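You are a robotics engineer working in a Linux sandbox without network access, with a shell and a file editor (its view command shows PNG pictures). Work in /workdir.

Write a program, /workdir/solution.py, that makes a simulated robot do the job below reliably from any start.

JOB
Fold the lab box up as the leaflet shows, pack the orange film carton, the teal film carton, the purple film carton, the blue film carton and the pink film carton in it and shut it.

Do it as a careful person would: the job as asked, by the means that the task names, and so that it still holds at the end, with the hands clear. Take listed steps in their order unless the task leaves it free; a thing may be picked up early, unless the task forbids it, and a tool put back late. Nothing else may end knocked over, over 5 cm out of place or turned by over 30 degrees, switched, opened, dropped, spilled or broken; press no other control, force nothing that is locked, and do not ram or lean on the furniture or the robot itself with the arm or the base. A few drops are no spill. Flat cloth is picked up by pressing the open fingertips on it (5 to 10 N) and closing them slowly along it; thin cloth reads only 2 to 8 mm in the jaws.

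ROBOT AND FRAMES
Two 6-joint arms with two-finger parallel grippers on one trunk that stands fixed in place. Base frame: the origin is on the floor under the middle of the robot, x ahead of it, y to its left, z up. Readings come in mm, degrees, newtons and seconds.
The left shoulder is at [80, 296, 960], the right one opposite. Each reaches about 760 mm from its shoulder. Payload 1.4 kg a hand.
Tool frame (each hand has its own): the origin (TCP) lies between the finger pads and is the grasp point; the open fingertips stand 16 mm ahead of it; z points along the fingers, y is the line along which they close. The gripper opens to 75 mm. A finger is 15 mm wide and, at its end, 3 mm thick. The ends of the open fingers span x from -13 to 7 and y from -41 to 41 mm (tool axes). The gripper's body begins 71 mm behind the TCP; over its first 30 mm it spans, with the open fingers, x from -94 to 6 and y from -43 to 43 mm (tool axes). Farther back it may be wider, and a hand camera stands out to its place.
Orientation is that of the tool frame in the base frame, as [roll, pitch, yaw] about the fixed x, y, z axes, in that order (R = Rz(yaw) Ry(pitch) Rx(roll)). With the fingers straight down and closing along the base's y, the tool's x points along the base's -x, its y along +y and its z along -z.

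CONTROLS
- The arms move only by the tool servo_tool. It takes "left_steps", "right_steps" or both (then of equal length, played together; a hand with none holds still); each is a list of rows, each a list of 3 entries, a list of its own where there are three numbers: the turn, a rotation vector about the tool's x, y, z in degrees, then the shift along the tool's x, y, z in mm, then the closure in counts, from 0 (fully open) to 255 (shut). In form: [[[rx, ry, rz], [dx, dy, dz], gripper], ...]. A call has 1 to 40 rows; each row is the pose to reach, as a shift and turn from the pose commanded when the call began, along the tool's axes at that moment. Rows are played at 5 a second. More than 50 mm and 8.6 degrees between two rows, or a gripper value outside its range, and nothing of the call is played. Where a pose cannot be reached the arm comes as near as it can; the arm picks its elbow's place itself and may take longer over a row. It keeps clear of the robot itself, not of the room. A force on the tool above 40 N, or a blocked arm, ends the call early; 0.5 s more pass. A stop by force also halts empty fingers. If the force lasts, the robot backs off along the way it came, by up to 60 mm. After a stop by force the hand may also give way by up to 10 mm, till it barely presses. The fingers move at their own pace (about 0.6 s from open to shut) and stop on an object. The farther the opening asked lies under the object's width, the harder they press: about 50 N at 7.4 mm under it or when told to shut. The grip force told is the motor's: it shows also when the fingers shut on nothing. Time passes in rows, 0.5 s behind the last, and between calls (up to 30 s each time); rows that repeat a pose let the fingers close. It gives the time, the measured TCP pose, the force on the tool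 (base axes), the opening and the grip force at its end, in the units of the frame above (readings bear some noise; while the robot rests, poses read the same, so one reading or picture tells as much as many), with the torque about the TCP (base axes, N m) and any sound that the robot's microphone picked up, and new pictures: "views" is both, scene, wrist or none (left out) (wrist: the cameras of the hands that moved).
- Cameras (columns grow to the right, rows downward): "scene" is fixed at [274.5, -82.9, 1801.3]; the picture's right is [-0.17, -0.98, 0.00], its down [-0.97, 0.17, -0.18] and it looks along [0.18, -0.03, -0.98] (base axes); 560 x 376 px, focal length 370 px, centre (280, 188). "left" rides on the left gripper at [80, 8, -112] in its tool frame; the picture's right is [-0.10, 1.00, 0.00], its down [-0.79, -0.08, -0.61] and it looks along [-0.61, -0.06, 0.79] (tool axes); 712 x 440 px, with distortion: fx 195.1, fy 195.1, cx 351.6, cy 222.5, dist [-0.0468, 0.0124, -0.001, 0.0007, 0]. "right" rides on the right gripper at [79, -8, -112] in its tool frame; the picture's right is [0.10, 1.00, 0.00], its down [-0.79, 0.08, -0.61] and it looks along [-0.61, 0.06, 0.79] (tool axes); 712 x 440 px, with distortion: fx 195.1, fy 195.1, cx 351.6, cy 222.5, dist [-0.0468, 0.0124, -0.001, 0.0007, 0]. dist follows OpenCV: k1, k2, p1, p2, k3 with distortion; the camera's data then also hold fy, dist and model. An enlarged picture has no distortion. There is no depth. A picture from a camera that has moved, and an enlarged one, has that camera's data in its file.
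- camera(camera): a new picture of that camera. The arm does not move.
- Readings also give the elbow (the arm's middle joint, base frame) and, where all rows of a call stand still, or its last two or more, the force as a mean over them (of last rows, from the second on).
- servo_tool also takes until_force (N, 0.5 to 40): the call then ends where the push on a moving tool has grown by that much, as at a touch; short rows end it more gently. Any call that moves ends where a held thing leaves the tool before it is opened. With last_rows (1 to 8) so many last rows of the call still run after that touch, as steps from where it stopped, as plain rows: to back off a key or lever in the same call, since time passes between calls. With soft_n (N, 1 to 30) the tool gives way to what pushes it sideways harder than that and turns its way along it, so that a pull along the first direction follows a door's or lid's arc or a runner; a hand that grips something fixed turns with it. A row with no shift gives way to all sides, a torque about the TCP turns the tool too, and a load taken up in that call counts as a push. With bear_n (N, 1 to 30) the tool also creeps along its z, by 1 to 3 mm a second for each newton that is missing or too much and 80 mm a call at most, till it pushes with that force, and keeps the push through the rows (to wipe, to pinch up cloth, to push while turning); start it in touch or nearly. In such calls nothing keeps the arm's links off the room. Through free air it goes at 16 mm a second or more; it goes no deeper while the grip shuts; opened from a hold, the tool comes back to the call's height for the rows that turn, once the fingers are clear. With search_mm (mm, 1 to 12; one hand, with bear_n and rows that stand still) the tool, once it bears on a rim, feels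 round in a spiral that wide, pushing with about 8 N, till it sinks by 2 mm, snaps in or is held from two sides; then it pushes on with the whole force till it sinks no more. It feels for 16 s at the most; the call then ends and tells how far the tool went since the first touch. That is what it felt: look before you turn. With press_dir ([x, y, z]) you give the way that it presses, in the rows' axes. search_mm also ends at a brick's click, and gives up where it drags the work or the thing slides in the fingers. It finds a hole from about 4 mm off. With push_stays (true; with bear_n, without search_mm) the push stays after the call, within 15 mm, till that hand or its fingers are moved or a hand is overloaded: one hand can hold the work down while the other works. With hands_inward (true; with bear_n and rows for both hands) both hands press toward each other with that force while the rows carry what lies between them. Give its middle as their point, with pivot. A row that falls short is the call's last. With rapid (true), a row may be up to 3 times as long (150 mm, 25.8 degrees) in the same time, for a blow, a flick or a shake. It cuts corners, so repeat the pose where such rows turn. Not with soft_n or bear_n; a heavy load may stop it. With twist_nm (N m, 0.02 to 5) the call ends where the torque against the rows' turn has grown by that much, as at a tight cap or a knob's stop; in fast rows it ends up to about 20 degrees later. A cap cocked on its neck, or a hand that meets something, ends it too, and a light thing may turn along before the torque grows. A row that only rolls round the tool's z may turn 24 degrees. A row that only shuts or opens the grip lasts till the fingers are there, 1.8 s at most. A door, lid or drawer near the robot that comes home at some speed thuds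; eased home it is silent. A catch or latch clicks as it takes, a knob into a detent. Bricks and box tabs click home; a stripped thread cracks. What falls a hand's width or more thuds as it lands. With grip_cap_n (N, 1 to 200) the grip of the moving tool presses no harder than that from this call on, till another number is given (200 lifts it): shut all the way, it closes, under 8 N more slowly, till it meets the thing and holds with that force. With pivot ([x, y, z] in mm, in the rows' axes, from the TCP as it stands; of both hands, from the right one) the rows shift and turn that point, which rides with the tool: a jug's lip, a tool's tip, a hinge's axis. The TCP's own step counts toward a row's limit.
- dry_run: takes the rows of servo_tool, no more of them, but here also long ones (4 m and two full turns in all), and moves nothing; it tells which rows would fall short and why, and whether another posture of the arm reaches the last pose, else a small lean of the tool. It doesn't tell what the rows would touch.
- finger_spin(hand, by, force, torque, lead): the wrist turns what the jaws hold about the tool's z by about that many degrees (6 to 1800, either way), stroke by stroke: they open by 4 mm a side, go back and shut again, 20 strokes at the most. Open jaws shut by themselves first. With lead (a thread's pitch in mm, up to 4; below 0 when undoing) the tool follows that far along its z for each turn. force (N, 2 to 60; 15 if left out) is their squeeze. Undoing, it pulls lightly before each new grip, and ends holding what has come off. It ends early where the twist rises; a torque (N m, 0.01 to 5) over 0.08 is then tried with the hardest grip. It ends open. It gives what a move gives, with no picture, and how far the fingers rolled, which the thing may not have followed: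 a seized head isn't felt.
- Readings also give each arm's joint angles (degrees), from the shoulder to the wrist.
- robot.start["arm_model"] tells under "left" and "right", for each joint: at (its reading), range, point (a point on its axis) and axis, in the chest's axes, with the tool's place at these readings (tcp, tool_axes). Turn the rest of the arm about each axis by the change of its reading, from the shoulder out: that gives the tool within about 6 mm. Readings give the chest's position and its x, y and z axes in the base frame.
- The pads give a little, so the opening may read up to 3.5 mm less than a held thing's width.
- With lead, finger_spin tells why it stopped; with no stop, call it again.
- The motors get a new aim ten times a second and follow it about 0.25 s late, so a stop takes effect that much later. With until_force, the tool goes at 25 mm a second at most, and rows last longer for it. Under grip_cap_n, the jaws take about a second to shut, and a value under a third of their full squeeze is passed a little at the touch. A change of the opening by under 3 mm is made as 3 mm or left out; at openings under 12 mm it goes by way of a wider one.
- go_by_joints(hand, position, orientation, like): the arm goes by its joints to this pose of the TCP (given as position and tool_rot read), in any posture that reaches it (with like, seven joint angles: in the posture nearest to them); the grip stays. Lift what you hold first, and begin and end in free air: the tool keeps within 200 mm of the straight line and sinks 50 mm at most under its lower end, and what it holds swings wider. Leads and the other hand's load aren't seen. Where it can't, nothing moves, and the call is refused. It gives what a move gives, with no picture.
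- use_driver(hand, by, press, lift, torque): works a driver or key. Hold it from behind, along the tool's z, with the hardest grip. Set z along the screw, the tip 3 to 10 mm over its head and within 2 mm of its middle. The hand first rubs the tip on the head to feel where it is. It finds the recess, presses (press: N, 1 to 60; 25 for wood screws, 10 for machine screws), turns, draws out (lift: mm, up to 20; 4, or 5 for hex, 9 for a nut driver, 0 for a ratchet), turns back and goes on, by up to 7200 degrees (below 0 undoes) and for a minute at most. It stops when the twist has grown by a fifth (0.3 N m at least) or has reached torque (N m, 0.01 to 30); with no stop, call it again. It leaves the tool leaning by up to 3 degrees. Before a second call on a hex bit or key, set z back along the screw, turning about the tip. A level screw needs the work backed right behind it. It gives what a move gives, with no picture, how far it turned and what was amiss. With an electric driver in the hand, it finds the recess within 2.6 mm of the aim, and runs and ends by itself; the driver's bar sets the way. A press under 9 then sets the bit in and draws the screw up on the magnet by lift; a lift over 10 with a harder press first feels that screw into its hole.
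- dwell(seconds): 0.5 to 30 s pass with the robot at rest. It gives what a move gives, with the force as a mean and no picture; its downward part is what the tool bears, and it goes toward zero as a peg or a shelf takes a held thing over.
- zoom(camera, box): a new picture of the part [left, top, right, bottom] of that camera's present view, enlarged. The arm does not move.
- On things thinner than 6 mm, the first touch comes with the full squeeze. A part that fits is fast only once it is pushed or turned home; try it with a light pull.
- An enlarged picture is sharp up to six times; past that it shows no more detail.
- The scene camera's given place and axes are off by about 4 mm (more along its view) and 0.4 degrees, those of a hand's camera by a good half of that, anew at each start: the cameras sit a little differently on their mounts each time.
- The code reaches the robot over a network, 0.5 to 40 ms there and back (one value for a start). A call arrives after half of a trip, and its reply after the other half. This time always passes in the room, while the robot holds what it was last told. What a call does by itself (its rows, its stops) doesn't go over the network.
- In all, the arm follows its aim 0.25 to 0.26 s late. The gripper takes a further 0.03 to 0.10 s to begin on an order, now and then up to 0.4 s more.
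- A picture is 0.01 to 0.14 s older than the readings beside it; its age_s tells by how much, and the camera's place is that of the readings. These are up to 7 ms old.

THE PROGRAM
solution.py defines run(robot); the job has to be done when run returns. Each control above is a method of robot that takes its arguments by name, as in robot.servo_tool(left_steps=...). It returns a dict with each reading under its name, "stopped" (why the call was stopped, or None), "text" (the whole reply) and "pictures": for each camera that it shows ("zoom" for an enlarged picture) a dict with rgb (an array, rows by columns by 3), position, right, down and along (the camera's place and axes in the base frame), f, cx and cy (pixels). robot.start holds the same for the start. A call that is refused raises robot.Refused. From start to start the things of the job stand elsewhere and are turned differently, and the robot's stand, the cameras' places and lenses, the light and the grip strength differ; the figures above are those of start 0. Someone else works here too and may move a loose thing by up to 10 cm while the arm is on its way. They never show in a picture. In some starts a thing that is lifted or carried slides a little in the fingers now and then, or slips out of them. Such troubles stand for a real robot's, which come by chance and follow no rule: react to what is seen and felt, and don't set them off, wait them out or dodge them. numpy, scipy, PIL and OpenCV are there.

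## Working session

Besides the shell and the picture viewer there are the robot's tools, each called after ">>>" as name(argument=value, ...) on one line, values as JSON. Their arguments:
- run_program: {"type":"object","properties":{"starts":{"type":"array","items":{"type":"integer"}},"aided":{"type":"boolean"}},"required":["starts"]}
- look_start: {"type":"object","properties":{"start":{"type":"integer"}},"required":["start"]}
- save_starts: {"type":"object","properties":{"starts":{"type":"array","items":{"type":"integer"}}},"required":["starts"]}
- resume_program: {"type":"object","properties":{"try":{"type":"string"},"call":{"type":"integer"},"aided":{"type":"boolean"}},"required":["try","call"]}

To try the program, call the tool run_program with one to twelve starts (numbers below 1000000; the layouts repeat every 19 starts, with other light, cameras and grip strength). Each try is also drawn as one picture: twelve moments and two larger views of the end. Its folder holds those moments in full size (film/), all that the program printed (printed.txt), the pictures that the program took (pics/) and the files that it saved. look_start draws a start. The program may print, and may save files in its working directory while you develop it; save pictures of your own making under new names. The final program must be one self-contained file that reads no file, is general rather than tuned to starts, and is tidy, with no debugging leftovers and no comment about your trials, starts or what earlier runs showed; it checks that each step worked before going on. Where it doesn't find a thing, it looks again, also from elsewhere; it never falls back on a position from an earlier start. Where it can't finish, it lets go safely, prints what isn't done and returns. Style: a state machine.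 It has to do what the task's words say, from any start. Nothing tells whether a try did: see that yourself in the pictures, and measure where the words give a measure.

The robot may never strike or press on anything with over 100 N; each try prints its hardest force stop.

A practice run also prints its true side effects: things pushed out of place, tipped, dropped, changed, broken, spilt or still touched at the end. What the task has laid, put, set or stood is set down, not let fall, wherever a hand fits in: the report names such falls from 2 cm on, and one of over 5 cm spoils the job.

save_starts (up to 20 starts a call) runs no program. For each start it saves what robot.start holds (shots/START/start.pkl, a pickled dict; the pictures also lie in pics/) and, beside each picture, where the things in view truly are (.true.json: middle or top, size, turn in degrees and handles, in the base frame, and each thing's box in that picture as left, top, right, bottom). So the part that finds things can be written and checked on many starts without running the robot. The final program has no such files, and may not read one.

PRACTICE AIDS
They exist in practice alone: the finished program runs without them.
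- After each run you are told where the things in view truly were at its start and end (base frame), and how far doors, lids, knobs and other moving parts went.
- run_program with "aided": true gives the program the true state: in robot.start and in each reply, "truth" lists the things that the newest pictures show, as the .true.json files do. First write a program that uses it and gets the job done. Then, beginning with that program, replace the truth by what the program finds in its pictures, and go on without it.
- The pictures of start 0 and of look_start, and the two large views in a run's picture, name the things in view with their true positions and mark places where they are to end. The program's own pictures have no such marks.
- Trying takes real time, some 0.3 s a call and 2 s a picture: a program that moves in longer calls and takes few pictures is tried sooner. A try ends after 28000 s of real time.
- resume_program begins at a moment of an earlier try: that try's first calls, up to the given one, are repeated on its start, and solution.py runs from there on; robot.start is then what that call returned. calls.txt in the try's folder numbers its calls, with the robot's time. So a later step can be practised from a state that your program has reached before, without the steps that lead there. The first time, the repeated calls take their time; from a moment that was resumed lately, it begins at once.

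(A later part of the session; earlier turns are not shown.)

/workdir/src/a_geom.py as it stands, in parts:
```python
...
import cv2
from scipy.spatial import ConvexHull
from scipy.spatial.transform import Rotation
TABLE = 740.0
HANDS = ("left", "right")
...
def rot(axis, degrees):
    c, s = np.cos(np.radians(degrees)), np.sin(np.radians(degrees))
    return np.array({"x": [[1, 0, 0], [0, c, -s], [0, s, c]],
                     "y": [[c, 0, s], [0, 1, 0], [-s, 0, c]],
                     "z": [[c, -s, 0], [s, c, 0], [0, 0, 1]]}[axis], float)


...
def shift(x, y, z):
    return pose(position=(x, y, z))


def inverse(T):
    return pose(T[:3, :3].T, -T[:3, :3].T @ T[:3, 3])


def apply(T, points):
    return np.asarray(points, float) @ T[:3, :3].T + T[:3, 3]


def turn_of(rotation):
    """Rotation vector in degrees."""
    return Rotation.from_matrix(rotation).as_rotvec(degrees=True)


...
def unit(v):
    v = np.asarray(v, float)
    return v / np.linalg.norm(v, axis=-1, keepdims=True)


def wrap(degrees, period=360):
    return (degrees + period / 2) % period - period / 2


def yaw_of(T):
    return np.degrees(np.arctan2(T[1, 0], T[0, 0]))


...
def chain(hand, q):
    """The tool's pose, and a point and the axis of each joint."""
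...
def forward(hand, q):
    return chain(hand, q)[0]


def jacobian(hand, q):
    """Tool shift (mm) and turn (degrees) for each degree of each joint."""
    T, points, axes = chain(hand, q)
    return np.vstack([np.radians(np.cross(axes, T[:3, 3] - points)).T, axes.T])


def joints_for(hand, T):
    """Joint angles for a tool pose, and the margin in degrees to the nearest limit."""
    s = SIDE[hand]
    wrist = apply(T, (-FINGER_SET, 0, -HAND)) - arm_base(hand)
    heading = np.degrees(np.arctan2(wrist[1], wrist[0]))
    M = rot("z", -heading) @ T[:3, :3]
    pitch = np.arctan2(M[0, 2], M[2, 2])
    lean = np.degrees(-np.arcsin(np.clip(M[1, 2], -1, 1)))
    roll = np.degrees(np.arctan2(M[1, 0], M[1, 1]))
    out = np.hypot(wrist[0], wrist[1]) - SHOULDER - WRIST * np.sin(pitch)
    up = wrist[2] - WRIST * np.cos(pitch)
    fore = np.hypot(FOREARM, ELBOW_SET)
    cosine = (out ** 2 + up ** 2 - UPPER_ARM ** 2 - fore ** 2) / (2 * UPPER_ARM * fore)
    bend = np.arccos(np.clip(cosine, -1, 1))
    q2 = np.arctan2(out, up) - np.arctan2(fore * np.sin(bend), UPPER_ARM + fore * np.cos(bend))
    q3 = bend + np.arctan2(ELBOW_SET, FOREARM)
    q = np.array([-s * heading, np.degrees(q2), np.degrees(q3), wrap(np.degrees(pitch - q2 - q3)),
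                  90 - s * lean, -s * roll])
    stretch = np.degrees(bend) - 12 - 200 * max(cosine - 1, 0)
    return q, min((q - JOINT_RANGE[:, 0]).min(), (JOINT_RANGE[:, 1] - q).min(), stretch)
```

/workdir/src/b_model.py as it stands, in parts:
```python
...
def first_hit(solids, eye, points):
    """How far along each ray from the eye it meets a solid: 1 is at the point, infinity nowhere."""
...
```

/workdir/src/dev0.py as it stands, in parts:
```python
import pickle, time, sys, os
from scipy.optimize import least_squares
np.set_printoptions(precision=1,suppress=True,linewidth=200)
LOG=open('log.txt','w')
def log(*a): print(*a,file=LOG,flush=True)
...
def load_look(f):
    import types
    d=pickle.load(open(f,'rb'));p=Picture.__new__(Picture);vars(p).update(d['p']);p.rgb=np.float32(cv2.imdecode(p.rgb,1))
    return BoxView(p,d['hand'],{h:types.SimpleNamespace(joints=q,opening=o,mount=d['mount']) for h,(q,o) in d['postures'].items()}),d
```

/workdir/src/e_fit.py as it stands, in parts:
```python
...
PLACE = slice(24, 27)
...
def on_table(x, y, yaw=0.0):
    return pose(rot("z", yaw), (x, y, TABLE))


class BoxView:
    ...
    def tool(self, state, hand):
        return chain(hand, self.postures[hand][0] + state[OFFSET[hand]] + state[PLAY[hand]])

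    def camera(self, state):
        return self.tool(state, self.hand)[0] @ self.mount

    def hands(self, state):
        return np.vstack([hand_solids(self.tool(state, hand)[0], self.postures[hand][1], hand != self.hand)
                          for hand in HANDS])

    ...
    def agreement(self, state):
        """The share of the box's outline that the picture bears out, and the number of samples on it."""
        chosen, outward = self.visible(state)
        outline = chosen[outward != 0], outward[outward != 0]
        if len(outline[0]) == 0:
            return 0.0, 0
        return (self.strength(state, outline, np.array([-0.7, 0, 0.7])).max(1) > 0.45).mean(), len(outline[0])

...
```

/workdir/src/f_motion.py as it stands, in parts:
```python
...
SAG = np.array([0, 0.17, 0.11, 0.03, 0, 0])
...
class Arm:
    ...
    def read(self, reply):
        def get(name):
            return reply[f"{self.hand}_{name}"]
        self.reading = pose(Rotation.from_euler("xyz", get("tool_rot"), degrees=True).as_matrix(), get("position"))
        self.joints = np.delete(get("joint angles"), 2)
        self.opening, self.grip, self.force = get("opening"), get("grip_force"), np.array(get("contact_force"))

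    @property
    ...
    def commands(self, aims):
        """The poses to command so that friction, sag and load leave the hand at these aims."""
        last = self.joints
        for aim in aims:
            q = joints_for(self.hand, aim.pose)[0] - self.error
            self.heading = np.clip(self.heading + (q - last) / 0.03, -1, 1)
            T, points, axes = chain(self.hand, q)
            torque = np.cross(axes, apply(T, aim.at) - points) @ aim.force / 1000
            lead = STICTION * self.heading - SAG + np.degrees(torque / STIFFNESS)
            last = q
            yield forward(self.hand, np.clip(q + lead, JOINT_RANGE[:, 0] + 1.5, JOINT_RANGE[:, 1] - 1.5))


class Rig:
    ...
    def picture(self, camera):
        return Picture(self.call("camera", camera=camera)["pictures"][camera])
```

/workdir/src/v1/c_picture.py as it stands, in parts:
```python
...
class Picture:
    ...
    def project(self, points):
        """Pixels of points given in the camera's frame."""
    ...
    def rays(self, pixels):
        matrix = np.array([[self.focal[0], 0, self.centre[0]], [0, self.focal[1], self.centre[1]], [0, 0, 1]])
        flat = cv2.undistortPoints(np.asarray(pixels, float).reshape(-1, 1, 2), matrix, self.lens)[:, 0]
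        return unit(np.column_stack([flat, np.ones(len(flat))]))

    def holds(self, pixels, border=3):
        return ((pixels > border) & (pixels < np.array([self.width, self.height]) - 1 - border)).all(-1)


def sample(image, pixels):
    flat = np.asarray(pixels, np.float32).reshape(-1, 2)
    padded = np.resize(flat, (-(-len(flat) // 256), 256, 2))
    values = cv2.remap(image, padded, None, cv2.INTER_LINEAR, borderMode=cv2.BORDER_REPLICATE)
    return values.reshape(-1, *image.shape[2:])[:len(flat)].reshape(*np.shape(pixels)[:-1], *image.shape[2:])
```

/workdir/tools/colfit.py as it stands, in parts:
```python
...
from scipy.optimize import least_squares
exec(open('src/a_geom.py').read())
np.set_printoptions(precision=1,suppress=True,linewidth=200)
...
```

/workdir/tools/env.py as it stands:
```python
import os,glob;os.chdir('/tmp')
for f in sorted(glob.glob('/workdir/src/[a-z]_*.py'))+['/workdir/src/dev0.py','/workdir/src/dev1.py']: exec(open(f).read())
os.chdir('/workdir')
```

View /workdir/view/m.png

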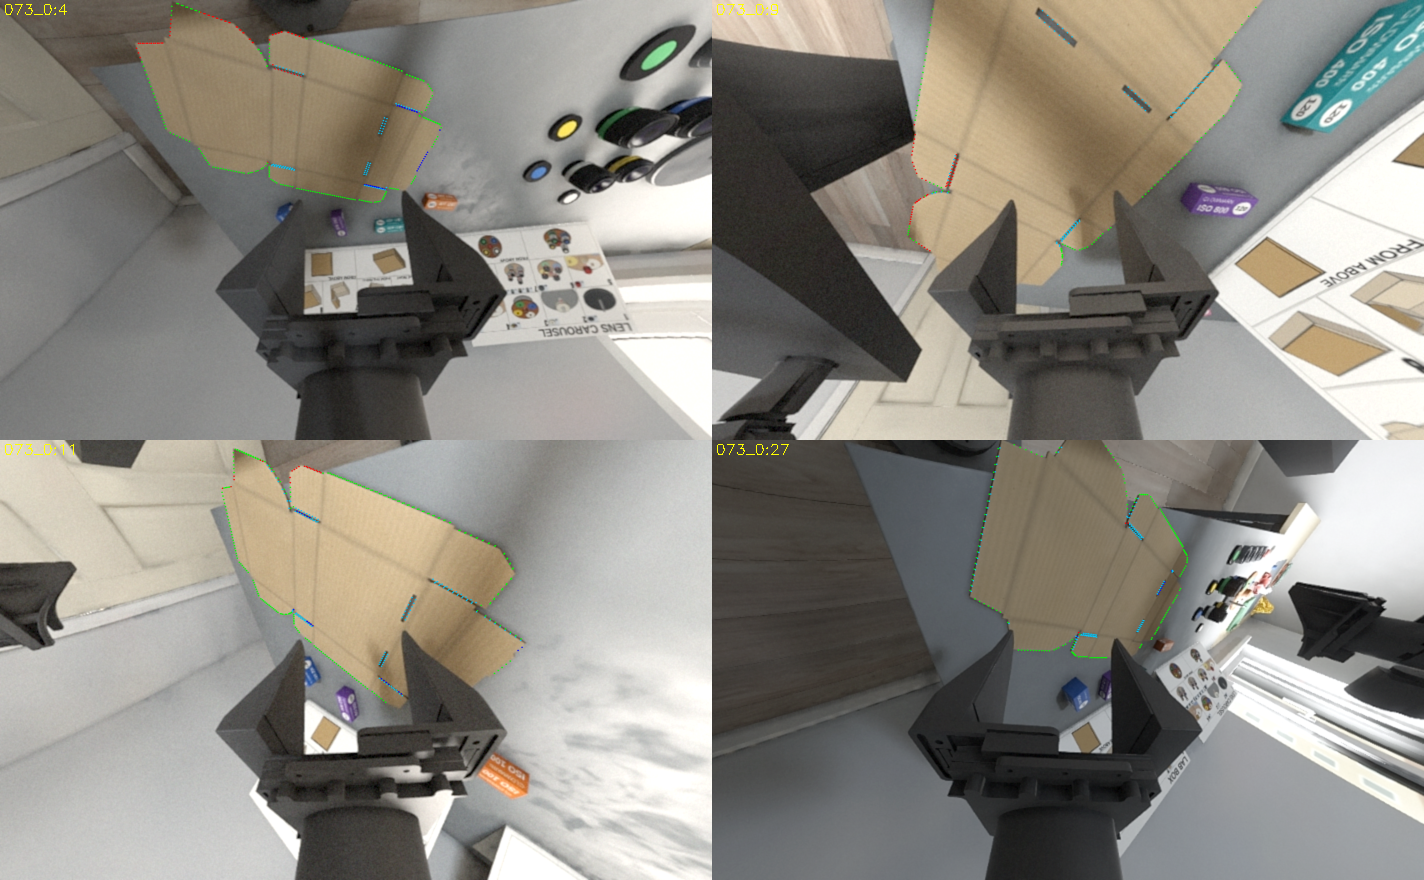

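```bash
cd /workdir && cat > tools/t2.py <<'E'
exec(open('/workdir/tools/env.py').read())
for r in sorted(glob.glob('runs/073_*'))[:9]:
    out=[];D={h:[] for h in HANDS};M={}
    L=[load_look(f) for f in sorted(glob.glob(r+'/look_*.pkl'),key=lambda f:int(f.split('_')[-1][:-4]))]
    for v,d in L: M[v.hand]=v.mount
    for v,d in L:
        A,B=(inverse(on_table(*x[PLACE]))@v.tool(x,v.hand)[0] for x in(d['prior'],d['state']))
        out.append('%.0f'%np.linalg.norm(A[:3,3]-B[:3,3]))
        if v.agreement(d['state'])[0]>.6: D[v.hand].append((v.postures[v.hand][0],B@v.mount@inverse(M[v.hand])))
    t=d['things']['lab box'];P=(*t['centre'][:2],t['yaw']-180)
    def res(x,mode):
        R=[]
        for k,h in enumerate(HANDS):
            for q,U in D[h]:
                U=on_table(*(P+x[12:15]*(mode!=0)))@U;T,p,a=chain(h,q);e=x[6*k:6*k+6].copy()
                if mode>=2:
                    g=np.cross(a,(T[:3,3]+p[4])/2-p)[:,2]/300;e[1:5]-=g[1:5]*x[15:19]
                T=forward(h,q+e);R+=[np.r_[T[:3,3]-U[:3,3],2*turn_of(T[:3,:3]@U[:3,:3].T)]]
        return np.r_[np.concatenate(R),x[:12]/4,x[12:]/50]
    print(r[-2:],' '.join(out))
    for m in range(3):
        o=least_squares(res,np.zeros(19),args=(m,));print('    %.2f'%o.fun[:-19].std(),o.x[:[12,15,19][m]])
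E
python3 tools/t2.py
```

```text
t0 403 4 4 3 2 5 1 18 3 209 4 1 3 1
    1.53 [-0.4  1.8 -1.9  2.2  1.   0.8 -0.  -1.6  2.  -2.9 -1.3 -0.1]
    0.86 [-1.8 -0.3  1.   1.7  1.   1.   1.7 -0.3  0.4 -2.7 -1.4  0.1 -5.6 13.1  1.6]
    0.79 [-1.8 -1.4  1.3  1.6  1.   1.   1.9 -1.3  0.6 -2.8 -1.5  0.2 -6.9 13.5  1.6  0.7  0.1  1.1  2.4]
t1 384 5 1 9 2 1 3 39 8 8 1 1 3 3
    1.04 [ 0.2  0.6 -0.  -0.5  0.4 -2.7  0.3  1.1 -1.   0.7  0.4 -3.8]
    0.89 [ 0.5  0.1  0.7 -0.6  0.4 -2.8  0.6  0.1  0.2  0.4  0.4 -3.2 -4.6 -0.2 -0.4]
    0.73 [ 0.6 -0.7  0.1 -0.7  0.6 -2.6  0.7 -0.7 -0.2  0.3  0.6 -3.1 -4.7 -0.3 -0.3  0.7  0.7  1.5 -0.1]
t2 451 4 5 1 5 4 4 25 4 4 1 1 2 1
    1.89 [ 0.6 -1.3  2.6 -4.1  0.7  2.8  0.2  2.4 -2.4  2.7  2.5  0.1]
    0.98 [  2.4  -0.2   1.1  -4.    0.6   2.2  -1.   -0.6   1.5   1.9   2.7   1.2  -8.2 -14.9  -2.5]
    0.91 [  2.5  -1.7   2.4  -4.1   0.5   2.4  -0.8  -2.    2.7   1.8   2.6   1.3 -10.8 -14.5  -2.4   0.9  -0.8   0.8   2.1]
t3 442 3 2 2 2 1 2 26 4 8 3 1 3 0
    1.72 [ 0.5  1.2 -0.9  0.5  2.1  0.3 -0.8  2.7 -2.5  3.1  1.5  1.3]
    0.84 [  2.    0.3   0.5   0.3   2.1   0.6  -0.6  -0.3   1.4   2.5   1.7   2.6 -13.6  -5.3  -1.2]
    0.81 [  2.1  -0.4   0.4   0.2   2.2   0.7  -0.5  -1.    1.3   2.4   1.7   2.6 -14.3  -5.3  -1.2   0.4   0.3   0.5   0.5]
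t4 358 11 4 2 1 4 1 16 8 5 3 1 2 2
    2.15 [ 0.1  2.3 -2.1  2.2  2.5  2.5 -2.1  3.3 -3.   4.  -1.5 -0.9]
    0.86 [  1.4   0.1   0.7   1.7   2.7   2.7  -1.    0.1   1.4   3.   -1.2   1.  -13.9  -0.7  -1. ]
    0.73 [  1.4  -0.7   0.1   1.6   2.7   2.7  -0.8  -0.6   0.7   3.   -1.1   1.3 -14.2  -0.3  -1.1   0.6   1.    0.4   1.6]
t5 340 5 3 2 1 2 1 15 6 3 4 1 2 2
    1.27 [ 0.3  0.4 -0.1 -0.2  1.   0.5 -1.3  2.1 -1.7  1.9 -0.7  0.7]
    0.88 [ 1.1  0.2  0.1 -0.2  0.9  0.3 -1.2  0.3  0.6  1.4 -0.5  1.8 -4.3 -2.9 -1.1]
    0.80 [ 1.2 -0.6 -0.2 -0.3  1.   0.3 -1.1 -0.4  0.2  1.3 -0.5  2.  -4.6 -2.7 -1.1  0.6  0.7  0.5  0.3]
t6 316 2 3 4 3 1 2 40 5 3 7 1 3 2
    1.10 [ 1.6 -1.4  2.2 -4.1  1.9  0.9 -1.6  1.  -0.4  1.  -2.3  0.2]
    0.86 [ 1.8 -0.1  0.4 -3.7  1.8  0.2 -2.5  0.7 -0.   0.9 -2.3  0.4  3.9 -4.2 -1. ]
    0.70 [ 2.  -1.8  0.6 -3.9  1.9  0.4 -2.3 -1.   0.3  0.7 -2.2  0.6  2.1 -4.3 -1.   1.2  0.3  1.3  1.5]
t7 349 4 7 3 2 3 2 31 6 2 4 1 1 2
    1.23 [ 1.3 -2.   2.3 -4.   0.5 -0.2  0.8 -0.5  1.  -1.6  0.6 -4.4]
    0.75 [ 1.9 -0.  -0.2 -3.6  0.4 -0.5 -0.6 -0.7  1.4 -1.6  0.6 -4.7  7.2 -8.1 -1. ]
    0.49 [ 2.  -1.3  0.3 -3.7  0.5 -0.4 -0.4 -2.   1.8 -1.7  0.7 -4.4  5.9 -7.7 -1.1  0.9 -0.1  3.3  0.2]
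t8 339 3 3 3 1 3 1 25 9 2 7 0 4 1
    1.02 [ 0.4  0.1  0.3 -1.   1.3  2.2 -0.3  0.4  0.1 -0.6 -0.7 -1. ]
    0.93 [ 0.1  0.1  0.2 -0.9  1.2  1.5  0.   0.3  0.3 -0.7 -0.6 -0.2 -0.   2.1 -0.5]
    0.78 [ 0.2 -0.7 -0.2 -0.9  1.3  1.6  0.1 -0.5 -0.1 -0.9 -0.4 -0.1 -0.3  2.1 -0.5  0.7  0.7  1.4 -0.1]
```

```bash
cd /workdir && cat > tools/t3.py <<'E'
exec(open('/workdir/tools/env.py').read())
LAY=pickle.load(open('view/layouts.pkl','rb'))
rows=[];st={}
for r in sorted(glob.glob('runs/073_*'))[:9]:
    L=[load_look(f) for f in sorted(glob.glob(r+'/look_*.pkl'),key=lambda f:int(f.split('_')[-1][:-4]))]
    t=L[-1][1]['things'];b=t['lab box'];row=[]
    for name in 'orange teal purple blue pink'.split():
        c=t[name+' film carton'];C=[]
        for v,d in L:
            G=on_table(*d['state'][PLACE])@inverse(on_table(*b['centre'][:2],b['yaw']-180));cam=v.camera(d['state']);p=apply(G,c['centre']);q=apply(inverse(cam),p);u=v.picture.project(q)
            if v.picture.holds(u,30) and first_hit(v.hands(d['state']),cam[:3,3],p[None])[0]>1:
                w=195*55/q[2];g=np.linspace(-w,w,90);im=sample(v.picture.rgb,u+np.dstack(np.meshgrid(g,g)));C.append((q[2],im))
                hsv=cv2.cvtColor(im[33:57,33:57],cv2.COLOR_RGB2HSV).reshape(-1,3);hsv=hsv[hsv[:,1]>np.percentile(hsv[:,1],50)];st.setdefault(name,[]).append(np.median(hsv,0))
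        C.sort(key=lambda c:c[0]);row+=[C[k][1] if C else np.zeros((90,90,3)) for k in(0,len(C)//2,-1)]
    for v,d in L:
        for n,p in(('card',(40,0,3)),('table',(145,0,0))):
            cam=v.camera(d['state']);p=apply(on_table(*d['state'][PLACE]),p);u=v.picture.project(apply(inverse(cam),p))
            if v.picture.holds(u,3) and first_hit(v.hands(d['state']),cam[:3,3],p[None])[0]>1: st.setdefault(n,[]).append(cv2.cvtColor(sample(cv2.blur(v.picture.rgb,(3,3)),u[None,None]),cv2.COLOR_RGB2HSV)[0,0])
    rows.append(np.hstack(row))
cv2.imwrite('view/m.png',np.vstack(rows)[...,::-1])
for n,a in st.items(): print(n,len(a),*np.percentile(np.array(a)*(1,100,1),(2,10,50,90,98),axis=0).T)
E
python3 tools/t3.py
```

```text
orange 70 [17.4 19.1 21.  22.7 23.3] [46.2 67.2 76.1 83.7 88.9] [ 38.5  49.  111.7 167.3 189.8]
teal 71 [170.1 174.6 180.8 187.7 190.3] [40.3 48.7 62.  71.1 74.5] [ 16.7  27.2  66.2  97.4 106.9]
purple 82 [257.2 258.8 268.4 276.7 280.9] [34.3 44.1 51.8 60.4 63.2] [ 33.3  45.7  71.1 107.4 126.3]
blue 72 [220.1 220.5 221.5 222.4 223. ] [60.9 68.  75.  79.7 83.2] [ 31.   46.2  81.7 108.2 116.4]
pink 60 [325.7 332.8 341.3 347.3 349.9] [44.  47.1 52.1 56.8 57.9] [ 49.2  77.2  98.2 126.3 166.9]
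card 113 [32.2 33.3 35.6 38.1 39. ] [31.3 32.9 40.  46.5 49.2] [ 63.5  99.2 132.4 158.  178.2]
table 88 [ 23.6  30.1 147.9 218.9 256.5] [ 0.8  1.3  5.8 12.5 14.7] [ 31.4  42.3  75.7 102.5 166.3][ WARN:0@4.103] global loadsave.cpp:1063 imwrite_ Unsupported depth image for selected encoder is fallbacked to CV_8U.
```

View /workdir/view/m.png

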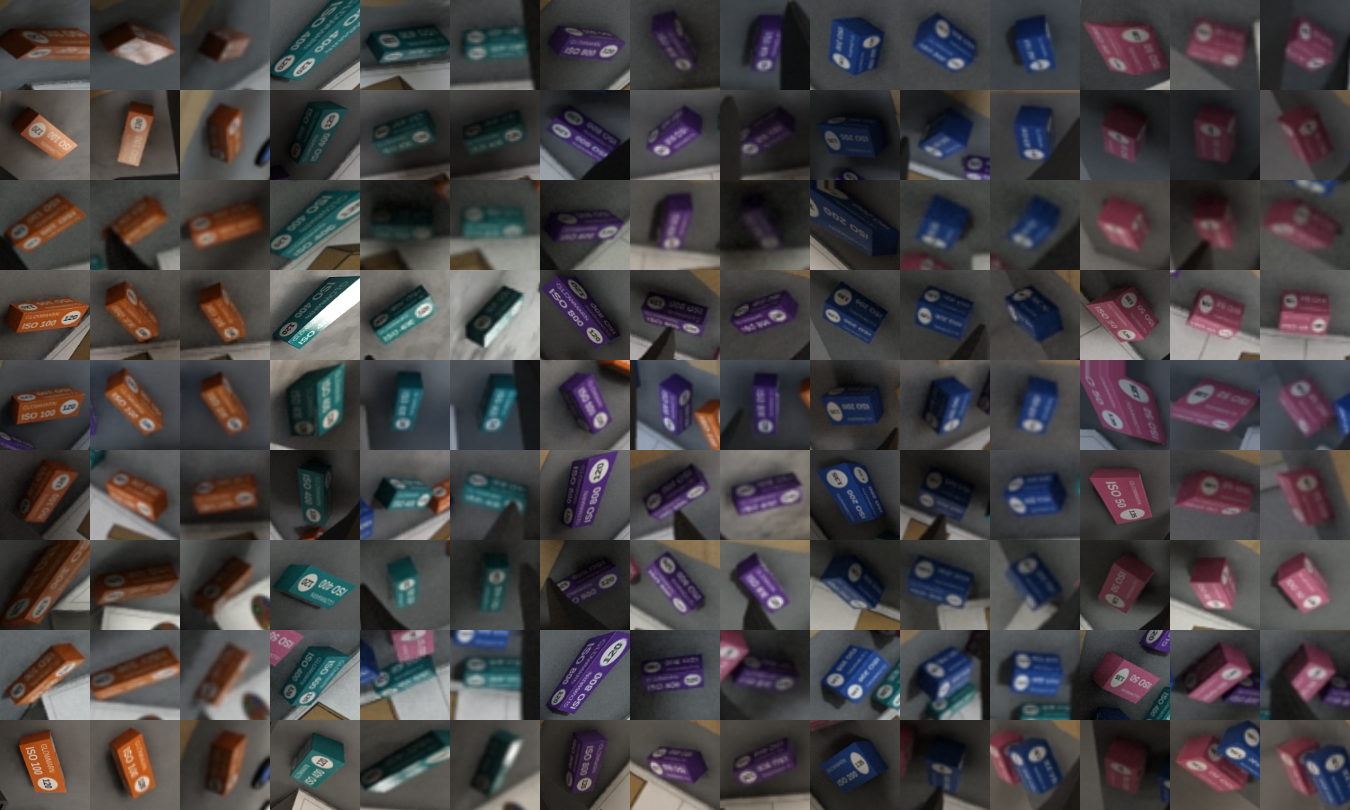

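```bash
cd /workdir && cat > src/h_cartons.py <<'E'


# ---------------------------------------------------------------- finding the cartons

LONG, SHORT = (75.0, 28.0, 28.0), (58.0, 37.0, 37.0)
# name: size, hue, tolerance of the hue, least saturation
CARTONS = {"orange": (LONG, 17, 10, 0.5), "teal": (LONG, 180, 22, 0.3), "purple": (LONG, 272, 26, 0.28),
           "blue": (SHORT, 222, 14, 0.42), "pink": (SHORT, 336, 22, 0.29)}
CUBE = np.array([(x, y, z) for x in (-0.5, 0.5) for y in (-0.5, 0.5) for z in (0, 1)])
COMPASS = np.array([rot("z", angle)[:2, 0] for angle in range(0, 360, 10)])


def colour_patches(picture, name):
    """For the largest patches of a carton's colour: the middle, and how far each reaches all round the compass."""
    _, hue, tolerance, saturation = CARTONS[name]
    hsv = cv2.cvtColor(cv2.GaussianBlur(picture.rgb, (0, 0), 0.8), cv2.COLOR_RGB2HSV)
    mask = (np.abs(wrap(hsv[..., 0] - hue)) < tolerance) & (hsv[..., 1] > saturation) & (hsv[..., 1] * hsv[..., 2] > 5)
    mask = cv2.morphologyEx(np.uint8(mask), cv2.MORPH_CLOSE, np.ones((3, 3)))
    contours = cv2.findContours(cv2.morphologyEx(mask, cv2.MORPH_OPEN, np.ones((3, 3))),
                                cv2.RETR_EXTERNAL, cv2.CHAIN_APPROX_NONE)[0]
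    return [(contour[:, 0].mean(0), (contour[:, 0] @ COMPASS.T).max(0) + 0.8)
            for contour in sorted(contours, key=cv2.contourArea)[-3:] if cv2.contourArea(contour) > 50]


def overhang(picture, camera, name, T, reaches):
    """By how many pixels a carton at T would stand out beyond a patch."""
    corners = picture.project(apply(inverse(camera) @ T, CUBE * CARTONS[name][0]))
    return (corners @ COMPASS.T).max(0) - reaches


def likeness(excess, reaches):
    """From 0 to 1. A carton may be partly hidden or in glare, but it cannot be smaller than its patch."""
    tolerance = 0.8 + 0.05 * reaches.mean()
    return np.exp(-(excess / tolerance) ** 2).mean() * np.exp(-(min(excess.min(), 0) / (3 * tolerance)) ** 2)


def fit_carton(picture, camera, name, reaches, placed, guesses):
    """The best likeness and pose among the poses placed(numbers), sought from each guess."""
    def misfit(numbers):
        excess = overhang(picture, camera, name, placed(numbers), reaches)
        return np.where(excess < 0, excess, np.sqrt(np.log1p(excess ** 2)))

    T = placed(min((least_squares(misfit, guess, max_nfev=25, ftol=1e-3) for guess in guesses), key=lambda fit: fit.cost).x)
    return likeness(overhang(picture, camera, name, T, reaches), reaches), T


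def sightings(picture, camera, name, base=0.0):
    """Likeness and pose for each patch, taken as that carton lying `base` mm above the table."""
    found = []
    for middle, reaches in colour_patches(picture, name):
        ray = camera[:3, :3] @ picture.rays(middle)[0]
        distance = (TABLE + base + CARTONS[name][0][2] / 2 - camera[2, 3]) / min(ray[2], -0.01)
        x, y, _ = camera[:3, 3] + distance * ray
        if distance < 650:
            found.append(fit_carton(picture, camera, name, reaches, lambda p: on_table(*p) @ shift(0, 0, base),
                                    [(x, y, yaw) for yaw in (-50, 10, 70)]))
    return found


def find_carton(views, name):
    """The pose on which several (picture, camera) agree best, or None."""
    found = [sighting for picture, camera in views for sighting in sightings(picture, camera, name)]
    support = [like + sum(other ** 2 for other, U in found if np.linalg.norm((T - U)[:3, 3]) < 12) for like, T in found]
    return found[np.argmax(support)][1] if max(support, default=0) > 0.9 else None
E
python3 - <<'E'
import re
def sub(f,a,b):
    s=open('/workdir/src/'+f).read();assert a in s,(f,a);open('/workdir/src/'+f,'w').write(s.replace(a,b))
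sub('a_geom.py','from scipy.spatial import ConvexHull','from scipy.optimize import least_squares\nfrom scipy.spatial import ConvexHull')
s=open('/workdir/src/a_geom.py').read();a=s.index('def jacobian');b=s.index('def joints_for')
sub('a_geom.py',s[a:b],'''def droop(hand, q):
    """Degrees by which each joint gives under the arm's weight, unseen by its motor."""
    T, points, axes = chain(hand, q)
    return -np.cross(axes, (T[:3, 3] + points[4]) / 2 - points)[:, 2] / 300 * (0, 0.7, 0.5, 1.3, 1.0, 0)


''')
sub('f_motion.py','''self.joints = np.delete(get("joint angles"), 2)
''','''self.joints = np.delete(get("joint angles"), 2)
        self.joints = self.joints + droop(self.hand, self.joints)
''')
sub('f_motion.py','STICTION * self.heading - SAG +','STICTION * self.heading - SAG - droop(self.hand, q) +')
E
cat > tools/ed.py <<'E'
def sub(f,a,b):
    s=open('/workdir/src/'+f).read();assert a in s,(f,a);open('/workdir/src/'+f,'w').write(s.replace(a,b))
def cut(f,a,z,b):
    s=open('/workdir/src/'+f).read();i=s.index(a);j=s.index(z,i+1) if z else len(s);open('/workdir/src/'+f,'w').write(s[:i]+b+s[j:])
E
cat > tools/t4.py <<'E'
exec(open('/workdir/tools/env.py').read())
ims=[]
for r in sorted(glob.glob('runs/073_*'))[:9]:
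    L=[load_look(f) for f in sorted(glob.glob(r+'/look_*.pkl'),key=lambda f:int(f.split('_')[-1][:-4]))]
    t=L[-1][1]['things'];b=t['lab box'];X=on_table(*L[-1][1]['state'][PLACE]);G=X@inverse(on_table(*b['centre'][:2],b['yaw']-180))
    K=[X@inverse(on_table(*d['state'][PLACE])) for v,d in L]
    V=[(v.picture,k@v.camera(d['state'])) for k,(v,d) in zip(K,L)];out=[];t0=time.time()
    for n in CARTONS:
        T=find_carton([V[i] for i in(0,5,6,7,12,13)],n);c=t[n+' film carton']
        U=G@on_table(*c['centre'][:2],c['yaw']);out.append(None if T is None else np.r_[(T-U)[:2,3],wrap(yaw_of(T)-yaw_of(U),180)].round())
    print(r[-2:],*out,'%.1f'%(time.time()-t0))
    x,y=np.meshgrid(np.arange(100,760,4.),np.arange(-440,520,4.));P=np.dstack([x,y,x*0+740]);E=[];C=[]
    for (p,cam),k,(v,d) in zip(V,K,L):
        u=p.project(apply(inverse(cam),P));ray=P-cam[:3,3]
        known=p.holds(u)&(first_hit(v.hands(d['state'])@inverse(k),cam[:3,3],P.reshape(-1,3)).reshape(x.shape)>1)&(unit(ray)[...,2]<-.4)
        known=cv2.erode(np.uint8(known),np.ones((5,5)))>0
        im=np.log(sample(cv2.GaussianBlur(p.rgb,(0,0),.8),u)+8);e=(cv2.dilate(im,np.ones((3,3)))-cv2.erode(im,np.ones((3,3)))).max(-1)
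        E.append(np.where(known,np.clip(e/.4,0,1),np.nan));C.append(np.where(known[...,None],np.exp(im),np.nan))
    import warnings;warnings.simplefilter('ignore')
    ims.append(np.vstack([np.nan_to_num(np.nanmedian(C,0))*1.3,np.nan_to_num(np.nanmean(E,0),nan=1)[...,None].repeat(3,2)*255]))
cv2.imwrite('view/m.png',np.clip(np.hstack(ims),0,255).astype(np.uint8)[...,::-1])
E
python3 tools/t4.py
```

```text
t0 [-1.  1. -5.] [-3. -2.  1.] [-3.  1.  2.] [-1.  1.  1.] [-3.  4.  1.] 1.6
t1 [ 0. -0. -0.] [-2. -2. -1.] [-1. -0. -0.] [-1.  0. -2.] [-2.  2.  2.] 1.7
t2 [-0. -4.  2.] [-3. -3. 35.] [ 1. -4. -5.] [-1. -0.  2.] [-5.  1. -0.] 1.4
t3 [-2. -1.  1.] [ 3. -1.  4.] [-2.  0.  0.] [-2.  1.  6.] [-4.  0.  2.] 1.7
t4 [ 2.  1. -2.] [ 1.  2. -0.] [ 2.  0. -0.] [-0.  2.  0.] [0. 4. 2.] 1.7
t5 [0. 1. 4.] [-1.  0.  3.] [ 0. -1.  3.] [-0.  2.  5.] [2. 4. 0.] 2.1
t6 [ 2. -4.  7.] [-3. -3. -0.] [ 0. -1. -1.] [-4. -0. -0.] [-2. -3.  1.] 2.2
t7 [ 1. -4.  5.] [-5. -3. -9.] [-3. -3. -2.] [-2. -0. -2.] [-1. -2. -1.] 1.7
t8 [ 0. -3. -1.] [-2. -2.  3.] [-5. -1. -9.] [ 1.  2. -5.] [-0.  2.  0.] 1.9
```

View /workdir/view/m.png

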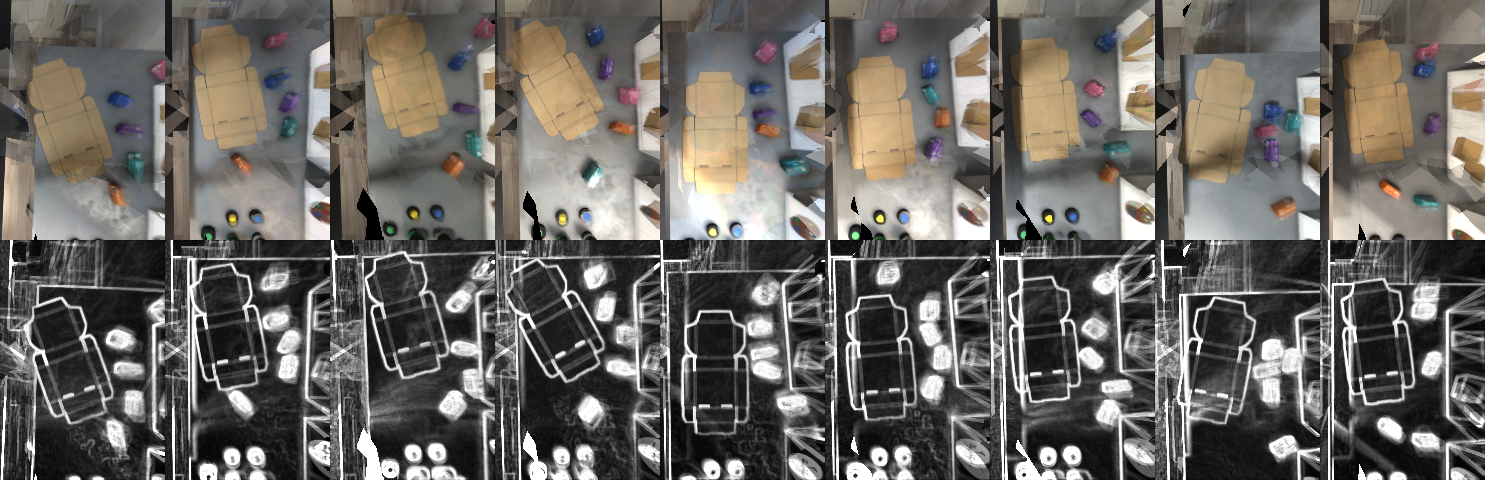

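```bash
cd /workdir && for r in 039 046 047 055 056 058 060 061; do echo "## $r"; awk '/^def run\(robot\)/{n++} n==1' runs/${r}_start5/solution.py | grep -v '^_run' | cut -c1-260; done
```

```text
## 039
def run(robot):
    rig=resume(robot,'038_start5_146');h='left'
    F=crease(S.B,'near side');g=PanelGrip(rig,h,F,47.7,90);g.x=-3
    rig.move(h,g.aim(-8,40,up=60,width=0),g.aim(-8,40,up=4,width=0),*[g.aim(-5,0,up=2,width=3)]*4)
    g.frame=pose(rot('z',6),[325,20,740])@inverse(S.B)@g.frame;rig.move(h,g.aim(-2,0,up=3,width=3),pace=6)
    rig.move(h,g.aim(48,0,up=4,width=3),pace=6);rig.wait(10);log('bent',S.angs('near side'),S.box())
    let_go(rig,g,'near side',shift(350,15,740));save(rig)
    for h,o,s,e in (('left','right',1,'front'),('right','left',-1,'back')):
        park(rig,h);A=press_on(rig,o,(0,-62*s),rot('x',30*s)@rot('z',90*s))
        for n in ('far','near'): ear(rig,h,'%s %s ear'%(n,e),135)
        park(rig,h);rig.move(o,A(0),A(80));park(rig,o);snap(rig);save(rig)
## 046
def run(robot):
    rig=resume(robot,'039_start5_157')
    for h,o,s,e in (('right','left',-1,'back'),('left','right',1,'front')):
        park(rig,h);A=press_on(rig,o,(-4,-50*s),rot('x',33*s)@rot('z',90*s),opening=0)
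        if s<0:
            for n in ('far','near'): push_over(rig,h,n+' side',47.7,rot('x',20)@rot('z',-65),along=-20)
            save(rig)
        for n in ('far','near'): ear(rig,h,'%s %s ear'%(n,e),130)
        if s<0: park(rig,h);rig.move(o,A(0),A(80))
    for n in('far side','near side'): nudge_side(rig,h,n);log(S.angs(n))
    save(rig)
    front(rig);roll(rig)
## 047
def run(robot):
    rig=resume(robot,'039_start5_157')
    for h,o,s,e in (('right','left',-1,'back'),('left','right',1,'front')):
        park(rig,h);A=press_on(rig,o,(-4,-50*s),rot('x',33*s)@rot('z',90*s),opening=0)
        if s<0:
            for n in ('far side','near side'):
                top=140
                for k in range(4):
                    push_over(rig,h,n,47.7,rot('x',20)@rot('z',-65),top,along=-20,press=9)
                    if S.ang[n]>85: break
                    top+=min(14,(87.5-S.ang[n])/.6)
            save(rig)
        for n in ('far','near'): ear(rig,h,'%s %s ear'%(n,e),130)
        if s<0: park(rig,h);rig.move(o,A(0),A(80))
    for n in('far side','near side'): nudge_side(rig,h,n);log(S.angs(n))
    save(rig)
    front(rig);roll(rig)
## 055
def run(robot):
    rig=resume(robot,'052_start5_362');r=rig.arms['right']
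    rig.move('right',Aim.of(r.aim.pose,0),Aim.of(shift(0,0,80)@r.aim.pose,0));park(rig,'right')
    carry(rig,shift(325,110,740));park(rig,'left')
    ratchet(rig,'right','far wing',39.1,90,-215);park(rig,'right')
    carry(rig,shift(360,110,740));park(rig,'left')
    ratchet(rig,'right','near wing',39.1,90,-210)
    ratchet(rig,'right','flap',39.1,0,-10);save(rig)
    A=press_on(rig,'left',(0,-150),rot('x',-35)@rot('z',-20),opening=0)
    lay_over(rig,'right','far wing',39.1,rot('x',20)@rot('z',-50),150,-215)
    lay_over(rig,'right','near wing',39.1,rot('x',20)@rot('z',-60),150,-215)
    lay_over(rig,'right','flap',39.1,rot('x',20)@rot('z',0),170,-10)
    snap(rig,(0,-150,20),90);save(rig)
## 056
def run(robot):
    log(robot.start['right_contact_force'],robot.start['right_position'],list(robot.start))
    rig=resume(robot,'047_start5_268');r=rig.arms['right'];l=rig.arms['left']
    def rep(t): log(t,r.force,r.reading[:3,3],r.command[:3,3],r.aim.pose[:3,3]-r.pose[:3,3],'L',l.aim.pose[:3,3]-l.pose[:3,3])
    rep('dwell');rig.move('left',Aim.of(shift(0,0,20)@l.aim.pose,0));rep('L')
    rig.move('right',r.aim);rep('R0')
    rig.move('right',Aim.of(r.aim.pose,0));rep('R unload')
    rig.move('right',Aim.of(shift(0,0,70)@r.aim.pose,0));rep('R up')
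    r.in_step=False;rig.recover('right');rep('rec')
## 058
def run(robot):
    rig=resume(robot,'052_start5_362');r=rig.arms['right']
    log(r.force);r.forget_command();rig.move('right',Aim.of(shift(0,0,80)@r.aim.pose,0));rig.recover('right');rig.recover('left');park(rig,'right')
    carry(rig,shift(325,110,740));park(rig,'left')
    ratchet(rig,'right','far wing',39.1,90,-215);park(rig,'right')
    carry(rig,shift(360,110,740));park(rig,'left')
    ratchet(rig,'right','near wing',39.1,90,-210)
    ratchet(rig,'right','flap',39.1,0,-10);save(rig)
    A=press_on(rig,'left',(0,-150),rot('x',-35)@rot('z',-20),opening=0)
    lay_over(rig,'right','far wing',39.1,rot('x',20)@rot('z',-50),150,-215)
    lay_over(rig,'right','near wing',39.1,rot('x',20)@rot('z',-60),150,-215)
    lay_over(rig,'right','flap',39.1,rot('x',20)@rot('z',0),170,-10)
    snap(rig,(0,-150,20),90);save(rig)
## 060
def run(robot):
    rig=resume(robot,'058_start5_541');l=rig.arms['left']
    lay_over(rig,'right','far wing',39.1,rot('x',20)@rot('z',-50),150,-215);park(rig,'right')
    rig.move('left',Aim.of(l.aim.pose,0),Aim.of(shift(0,0,80)@l.aim.pose,0));press_on(rig,'left',(0,10),rot('x',-33)@rot('z',-20),opening=0)
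    back_wall(rig)
    rig.move('left',Aim.of(l.aim.pose,0),Aim.of(shift(0,0,80)@l.aim.pose,0));shut(rig)
## 061
def run(robot):
    rig=resume(robot,'058_start5_519');l=rig.arms['left'];park(rig,'right');carry(rig,shift(325,70,740))
    def lift(): rig.move('left',Aim.of(l.aim.pose,0),Aim.of(shift(0,0,80)@l.aim.pose,0))
    press_on(rig,'left',(0,-150),rot('x',-35)@rot('z',-20),opening=0)
    lay_over(rig,'right','far wing',39.1,rot('x',20)@rot('z',-50),150,-215);park(rig,'right');lift();carry(rig,shift(360,70,740))
    press_on(rig,'left',(0,-150),rot('x',-35)@rot('z',-20),opening=0)
    lay_over(rig,'right','near wing',39.1,rot('x',20)@rot('z',-60),150,-215)
    lay_over(rig,'right','flap',39.1,rot('x',20)@rot('z',0),170,-10);park(rig,'right')
    lift();press_on(rig,'left',(35,15),rot('x',-35)@rot('z',-45),opening=0);save(rig)
    back_wall(rig)
    shut(rig)
```

```bash
cd /workdir && ./lg 047 | cut -c1-150 | head -24; ./lg 058 | cut -c1-170 | head -24
```

```text
== runs/047_start5
far side 140 [139.1] (345.0, 20.0, 741.0, -2, 0) [7.8 0.6 5.2] [-23.7  -4.3  17.8]
  rest [82.8] {'far front ear': -1.2, 'far side': 82.8, 'near side': 77.5, 'far back ear': -1.2}
far side 147.83333333333334 [141.2] (345.0, 20.0, 741.0, -2, 0) [ 6.6 -0.2  7.9] [-24.5  -5.7  15.9]
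  rest [84.2] {'far side': 84.2, 'near side': 77.5}
far side 153.33333333333334 [140.2] (344.0, 20.0, 741.0, -2, 0) [ 3.1 -0.8 10.6] [-23.5  -5.2  14. ]
  rest [84.2] {'far side': 84.2, 'near side': 77.4}
far side 158.83333333333334 [140.0] (344.0, 20.0, 741.0, -2, 0) [ 5.2 -1.7 10.1] [-21.1  -3.8  12.8]
  rest [84.2] {'far side': 84.2, 'near side': 77.4}
TIGHT 189 {'body': 0, 'joint': 0}
TIGHT 190 {'joint': 0}
near side 140 [145.5] (345.0, 20.0, 741.0, -2, 0) [-7.9 -1.9  9. ] [-33.2   0.8  24.5]
  rest [86.7] {'far side': 84.2, 'near front ear': -12.2, 'near side': 86.7, 'near back ear': -12.2}
SAVED 194
far back ear 130 [144.3, 70.5] (345.0, 20.0, 741.0, -2, 0) [-3.3 -3.   0.5]
  rest [85.7, 70.3] (345.0, 20.0, 741.0, -2, 0)
near back ear 130 [125.0, 80.3] (345.0, 20.0, 741.0, -2, 0) [-2.2 -3.2  1.6]
  rest [73.8, 80.3] (345.0, 20.0, 741.0, -2, 0)
far front ear 130 [143.8, 73.1] (345.0, 20.0, 741.0, -2, 0) [-5.1  2.3  1.5]
  rest [85.4, 73.2] (345.0, 20.0, 741.0, -2, 0)
near front ear 130 [131.4, 76.7] (345.0, 20.0, 741.0, -2, 0) [ 2.8  0.1 -0.1]
  rest [77.6, 76.7] (345.0, 20.0, 741.0, -2, 0)
[84.6]
[87.2]
== runs/058_start5
[ 0.1 -0.7  1.5]
carried (324.0, 108.0, 742.0, -1, 0)
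far wing 0 1.3 | [3.2] F12 | [22.0] F8 | [31.3] F5 (324.0, 108.0, 742.0, -1, 0)
far wing 1 13.6 | [17.7] F14 | [39.2] F11 | [51.8] F8 (323.0, 109.0, 742.0, -1, 0)
TEXT 413 stopped in row 11 (right hand): the held thing left the tool; the commanded pose is now the measured one
far wing 2 27.5 | [36.3] F8 (322.0, 110.0, 742.0, -2, 0)
  rest 30.4
carried (363.0, 110.0, 742.0, -1, 0)
near wing 0 0.1 | [2.5] F15 | [19.7] F12 | [28.9] F8 (362.0, 110.0, 742.0, -1, 0)
near wing 1 12.1 | [14.8] F12 | [37.1] F9 | [50.3] F8 (361.0, 112.0, 742.0, 0, 0)
near wing 2 26.5 | [31.1] F19 | [54.7] F13 | [68.2] F10 (362.0, 114.0, 742.0, 0, 0)
  rest 37.9
flap 0 0.3 | [1.5] F11 | [20.5] F6 | [30.3] F4 (363.0, 112.0, 742.0, 0, 0)
flap 1 12.9 | [15.9] F16 | [37.8] F12 | [51.1] F9 (363.0, 113.0, 741.0, 0, 0)
flap 2 26.9 | [40.2] F4 | [63.3] F0 | [75.8] F0 (364.0, 113.0, 742.0, 0, 0)
  rest 43.2
SAVED 519
far wing 150 [29.5] (366.0, 109.0, 742.0, 0, 0) [3.7 0.  2.8] [-63.1 -11.5   1.2]
  rest [29.5]
near wing 150 [160.1] (366.0, 109.0, 742.0, 0, 0) [-4.8  0.3  3.6] [-31.6   3.9  12.5]
  rest [95.7]
flap 170 [172.0] (366.0, 109.0, 742.0, 0, 0) [-1.8 -0.5  4.7] [-31.1   1.9   3.1]
  rest [103.4]
```

```bash
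cd /workdir && for r in 038 051 052; do echo "## $r"; awk '/^exec\(open\(.\/workdir\/src\/x1/{n=1} /^_run/{n=2} n==1' runs/${r}_start5/solution.py | cut -c1-300; done; ./lg 052 | cut -c1-170; ./lg 038 | cut -c1-140 | head -14; ./lg 047 | cut -c1-150 | sed -n 25,36p
```

```text
## 038
exec(open('/workdir/src/x1.py').read())
def run(robot):
    rig=setup(robot);save(rig);W=shift(360,50,740)
    g=stand_up(rig,'left','far side',47.7,-90);g.bend(48,10);log('  bent',S.angs('far side'),S.box());let_go(rig,g,'far side',W);save(rig)
    g=stand_up(rig,'left','near side',47.7,-90)
    g.frame=pose(rot('z',8),[325,60,740])@inverse(S.B)@g.frame;g.bend(46,10);log('  bent',S.angs('near side'),S.box());let_go(rig,g,'near side',W);S.peek((0,0,0),90);save(rig)
## 051
exec(open('/workdir/src/x1.py').read())
def run(robot):
    rig=resume(robot,'048_start5_336')
    h='left';B=S.B;a=rig.arms[h]
    def rep(t): log(t,S.angs(*W3),S.angs(*E4),tipB(rig,h,(0,-a.opening/2,16)),a.opening,a.grip,a.force,S.box()[:2])
    def A(Y,z,lean,o,fy,fz): return Aim(B,(-32,Y,z),rot('x',-lean),o,(0,-o/2,16),(0,-fy,-fz))
    r=rig.arms['right']
    def zs(P):
        p=rig.picture('right');u=p.project(apply(inverse(r.pose@r.mount)@B,P));im=rig.call('zoom',camera='right',box=[int(u[0]-70),int(u[1]-45),int(u[0]+70),int(u[1]+45)])['pictures']['zoom']['rgb'];snap.n=getattr(snap,'n',0)+1;cv2.imwrite('s%02d.png'%snap.n,im[...,::-1])
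    rig.move('right',Aim.of(r.aim.pose,0),Aim.of(shift(0,0,60)@r.aim.pose,0));zs((30,68,20))
    R=lambda z,f=0,Y=76:Aim(B,(66,Y,z),rot('x',60)@rot('z',-35),0,force=(0,0,-f))
    rig.move('right',R(80,0,-50),R(70),R(58))
    for f in (5,12,20,28):
        rig.move('right',R(50,f),R(50,f),pace=4);rep(f);log(tipB(rig,'right'),r.force)
    wsnap(rig,'right');wsnap(rig,'left')
    rig.move('right',R(70),R(80,0,-50));rep('up')
    rig.move(h,*[A(60,20,0,26,0,0)]*3);rep('open');save(rig)
## 052
exec(open('/workdir/src/x1.py').read())
def run(robot):
    rig=resume(robot,'048_start5_336')
    h='left';B=S.B;a=rig.arms[h]
    def rep(t): log(t,S.angs(*W3),tipB(rig,h,(0,-a.opening/2,16)),a.opening,a.grip,a.force,S.box()[:2])
    def A(Y,z,o,fz): return Aim(B,(-32,Y,z),np.eye(3),o,force=(0,0,-fz))
    rig.move(h,A(73,25,14,0),A(73,25,14,0),pace=5)
    for cap in (12,20):
        rig.move(h,*[A(73,25,0,0)]*6,grip_cap_n=cap);rep(cap)
        for z,f in ((22,10),(20,20),(18,28)):
            try: rig.move(h,*[A(73,z,0,f)]*3,pace=4)
            except Trouble: pass
            rep(f)
        rig.move(h,*[A(73,20,22,0)]*3,A(73,25,22,0));rep('open')
    rig.move(h,*[A(73,25,40,0)]*3,A(73,100,40,0));rep('up');save(rig)
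== runs/052_start5
12 [90.0, 69.4, 110.6] [-29.1  68.6  25.7] 9.2 10.7 [ 3.8 -1.9 -0.3] (344.0, 23.0)
10 [90.0, 78.5, 101.9] [-30.   68.1  22.9] 9.2 11.2 [ 0.2  0.1 12.6] (344.0, 23.0)
TEXT 345 heard: click, click
20 [89.8, 80.9, 99.6] [-29.4  70.    7.9] 9.2 12.4 [ 0.2 -0.9 15.4] (344.0, 23.0)
28 [90.0, 81.1, 99.4] [-31.3  68.3   0.8] 9.2 11.9 [ 0.6 -0.3 19.7] (344.0, 23.0)
open [89.5, 80.9, 98.2] [-29.6  61.8  23.7] 22.2 0.0 [ 0.4 -0.5 -2.3] (344.0, 25.0)
20 [90.1, 80.5, 99.9] [-30.2  66.6  24.6] 9.2 17.4 [ 3.7 -1.9 -0.1] (344.0, 25.0)
10 [90.1, 80.5, 99.9] [-29.4  67.4  22.6] 9.2 17.1 [ 0.9 -0.1 12.7] (344.0, 25.0)
20 [90.1, 80.6, 99.9] [-29.9  68.1  18.3] 9.2 19.1 [ 0.1 -0.1 21.7] (344.0, 25.0)
28 [90.5, 80.7, 99.7] [-30.5  68.1   1.3] 9.2 17.6 [ 1.5 -0.7 20. ] (345.0, 25.0)
open [89.5, 80.5, 98.5] [-30.1  62.2  24.9] 22.2 0.1 [-0.2 -0.4 -2.5] (345.0, 26.0)
up [89.5, 80.5, 98.5] [-26.7  47.2 100.7] 40.0 0.1 [ 0.5  1.6 -1.9] (345.0, 26.0)
SAVED 362
== runs/038_start17
calib left [-0.5  1.  -1.   1.3 -0.1 -1.9] 0.831030156670966
calib right [-0.3  2.2 -3.1  3.   1.5 -2. ] 1.0516506982250213
SAVED 20
far side 0 0 | [0.9] F13 | [19.6] F10 | [28.9] F6 (352.0, 66.0, 742.0, 7, 0)
far side 1 12.0 | [15.1] F11 | [36.7] F8 | [49.5] F6 (348.0, 65.0, 742.0, 7, 0)
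TEXT 61 stopped in row 11 (left hand): the held thing left the tool; the commanded pose is now the measured one
far side 2 25.7 | [30.9] F6 | [52.0] F5 (345.0, 64.0, 742.0, 7, 0)
far side 3 32.1 | [46.7] F3 | [68.4] F0 | [80.3] F0 (345.0, 64.0, 742.0, 7, 0)
  rest 45.2
  clasp 2.7 [86.2] (347.0, 64.0, 741.0, 7, 0)
  bent [124.8] (332.0, 65.0, 741.0, 2, 0)
  free [73.0] (369.0, 49.0, 742.0, 5, 0) 160.6
SAVED 89
SAVED 236
   [-0.1, 1.6, 1.0] 9.9
   [-0.1, 10.2, 9.8] 6.9
   [-0.1, 15.3, 14.5] 4.8
rest [-0.0, 0.9, -0.5] (345.0, 20.0, 741.0, -2, 0)
   [-0.1, 2.2, 1.9] 13.2
   [-0.1, 14.2, 13.6] 9.3
   [-0.1, 12.1, 19.0] 9.9
rest [-0.0, 0.7, 7.2] (345.0, 20.0, 741.0, -2, 0)
SAVED 268
[161.   4.  45.   0.   0.   0.] [-0.0, 0.5, 6.9] [84.6, 87.2, 85.4, 77.6] [-12.6 174.4   0.4] 0.0 37.4 [ 2.4 10.3  0.3] (345.0, 20.0)
[146.  35.  45.   0.   1.  -1.] [10.5, 14.2, 20.5] [84.6, 87.2, 85.4, 77.6] [-11.3 156.4  31.3] 0.0 37.6 [ 3.7  6.2 -0.5] (345.0, 19.0)
```

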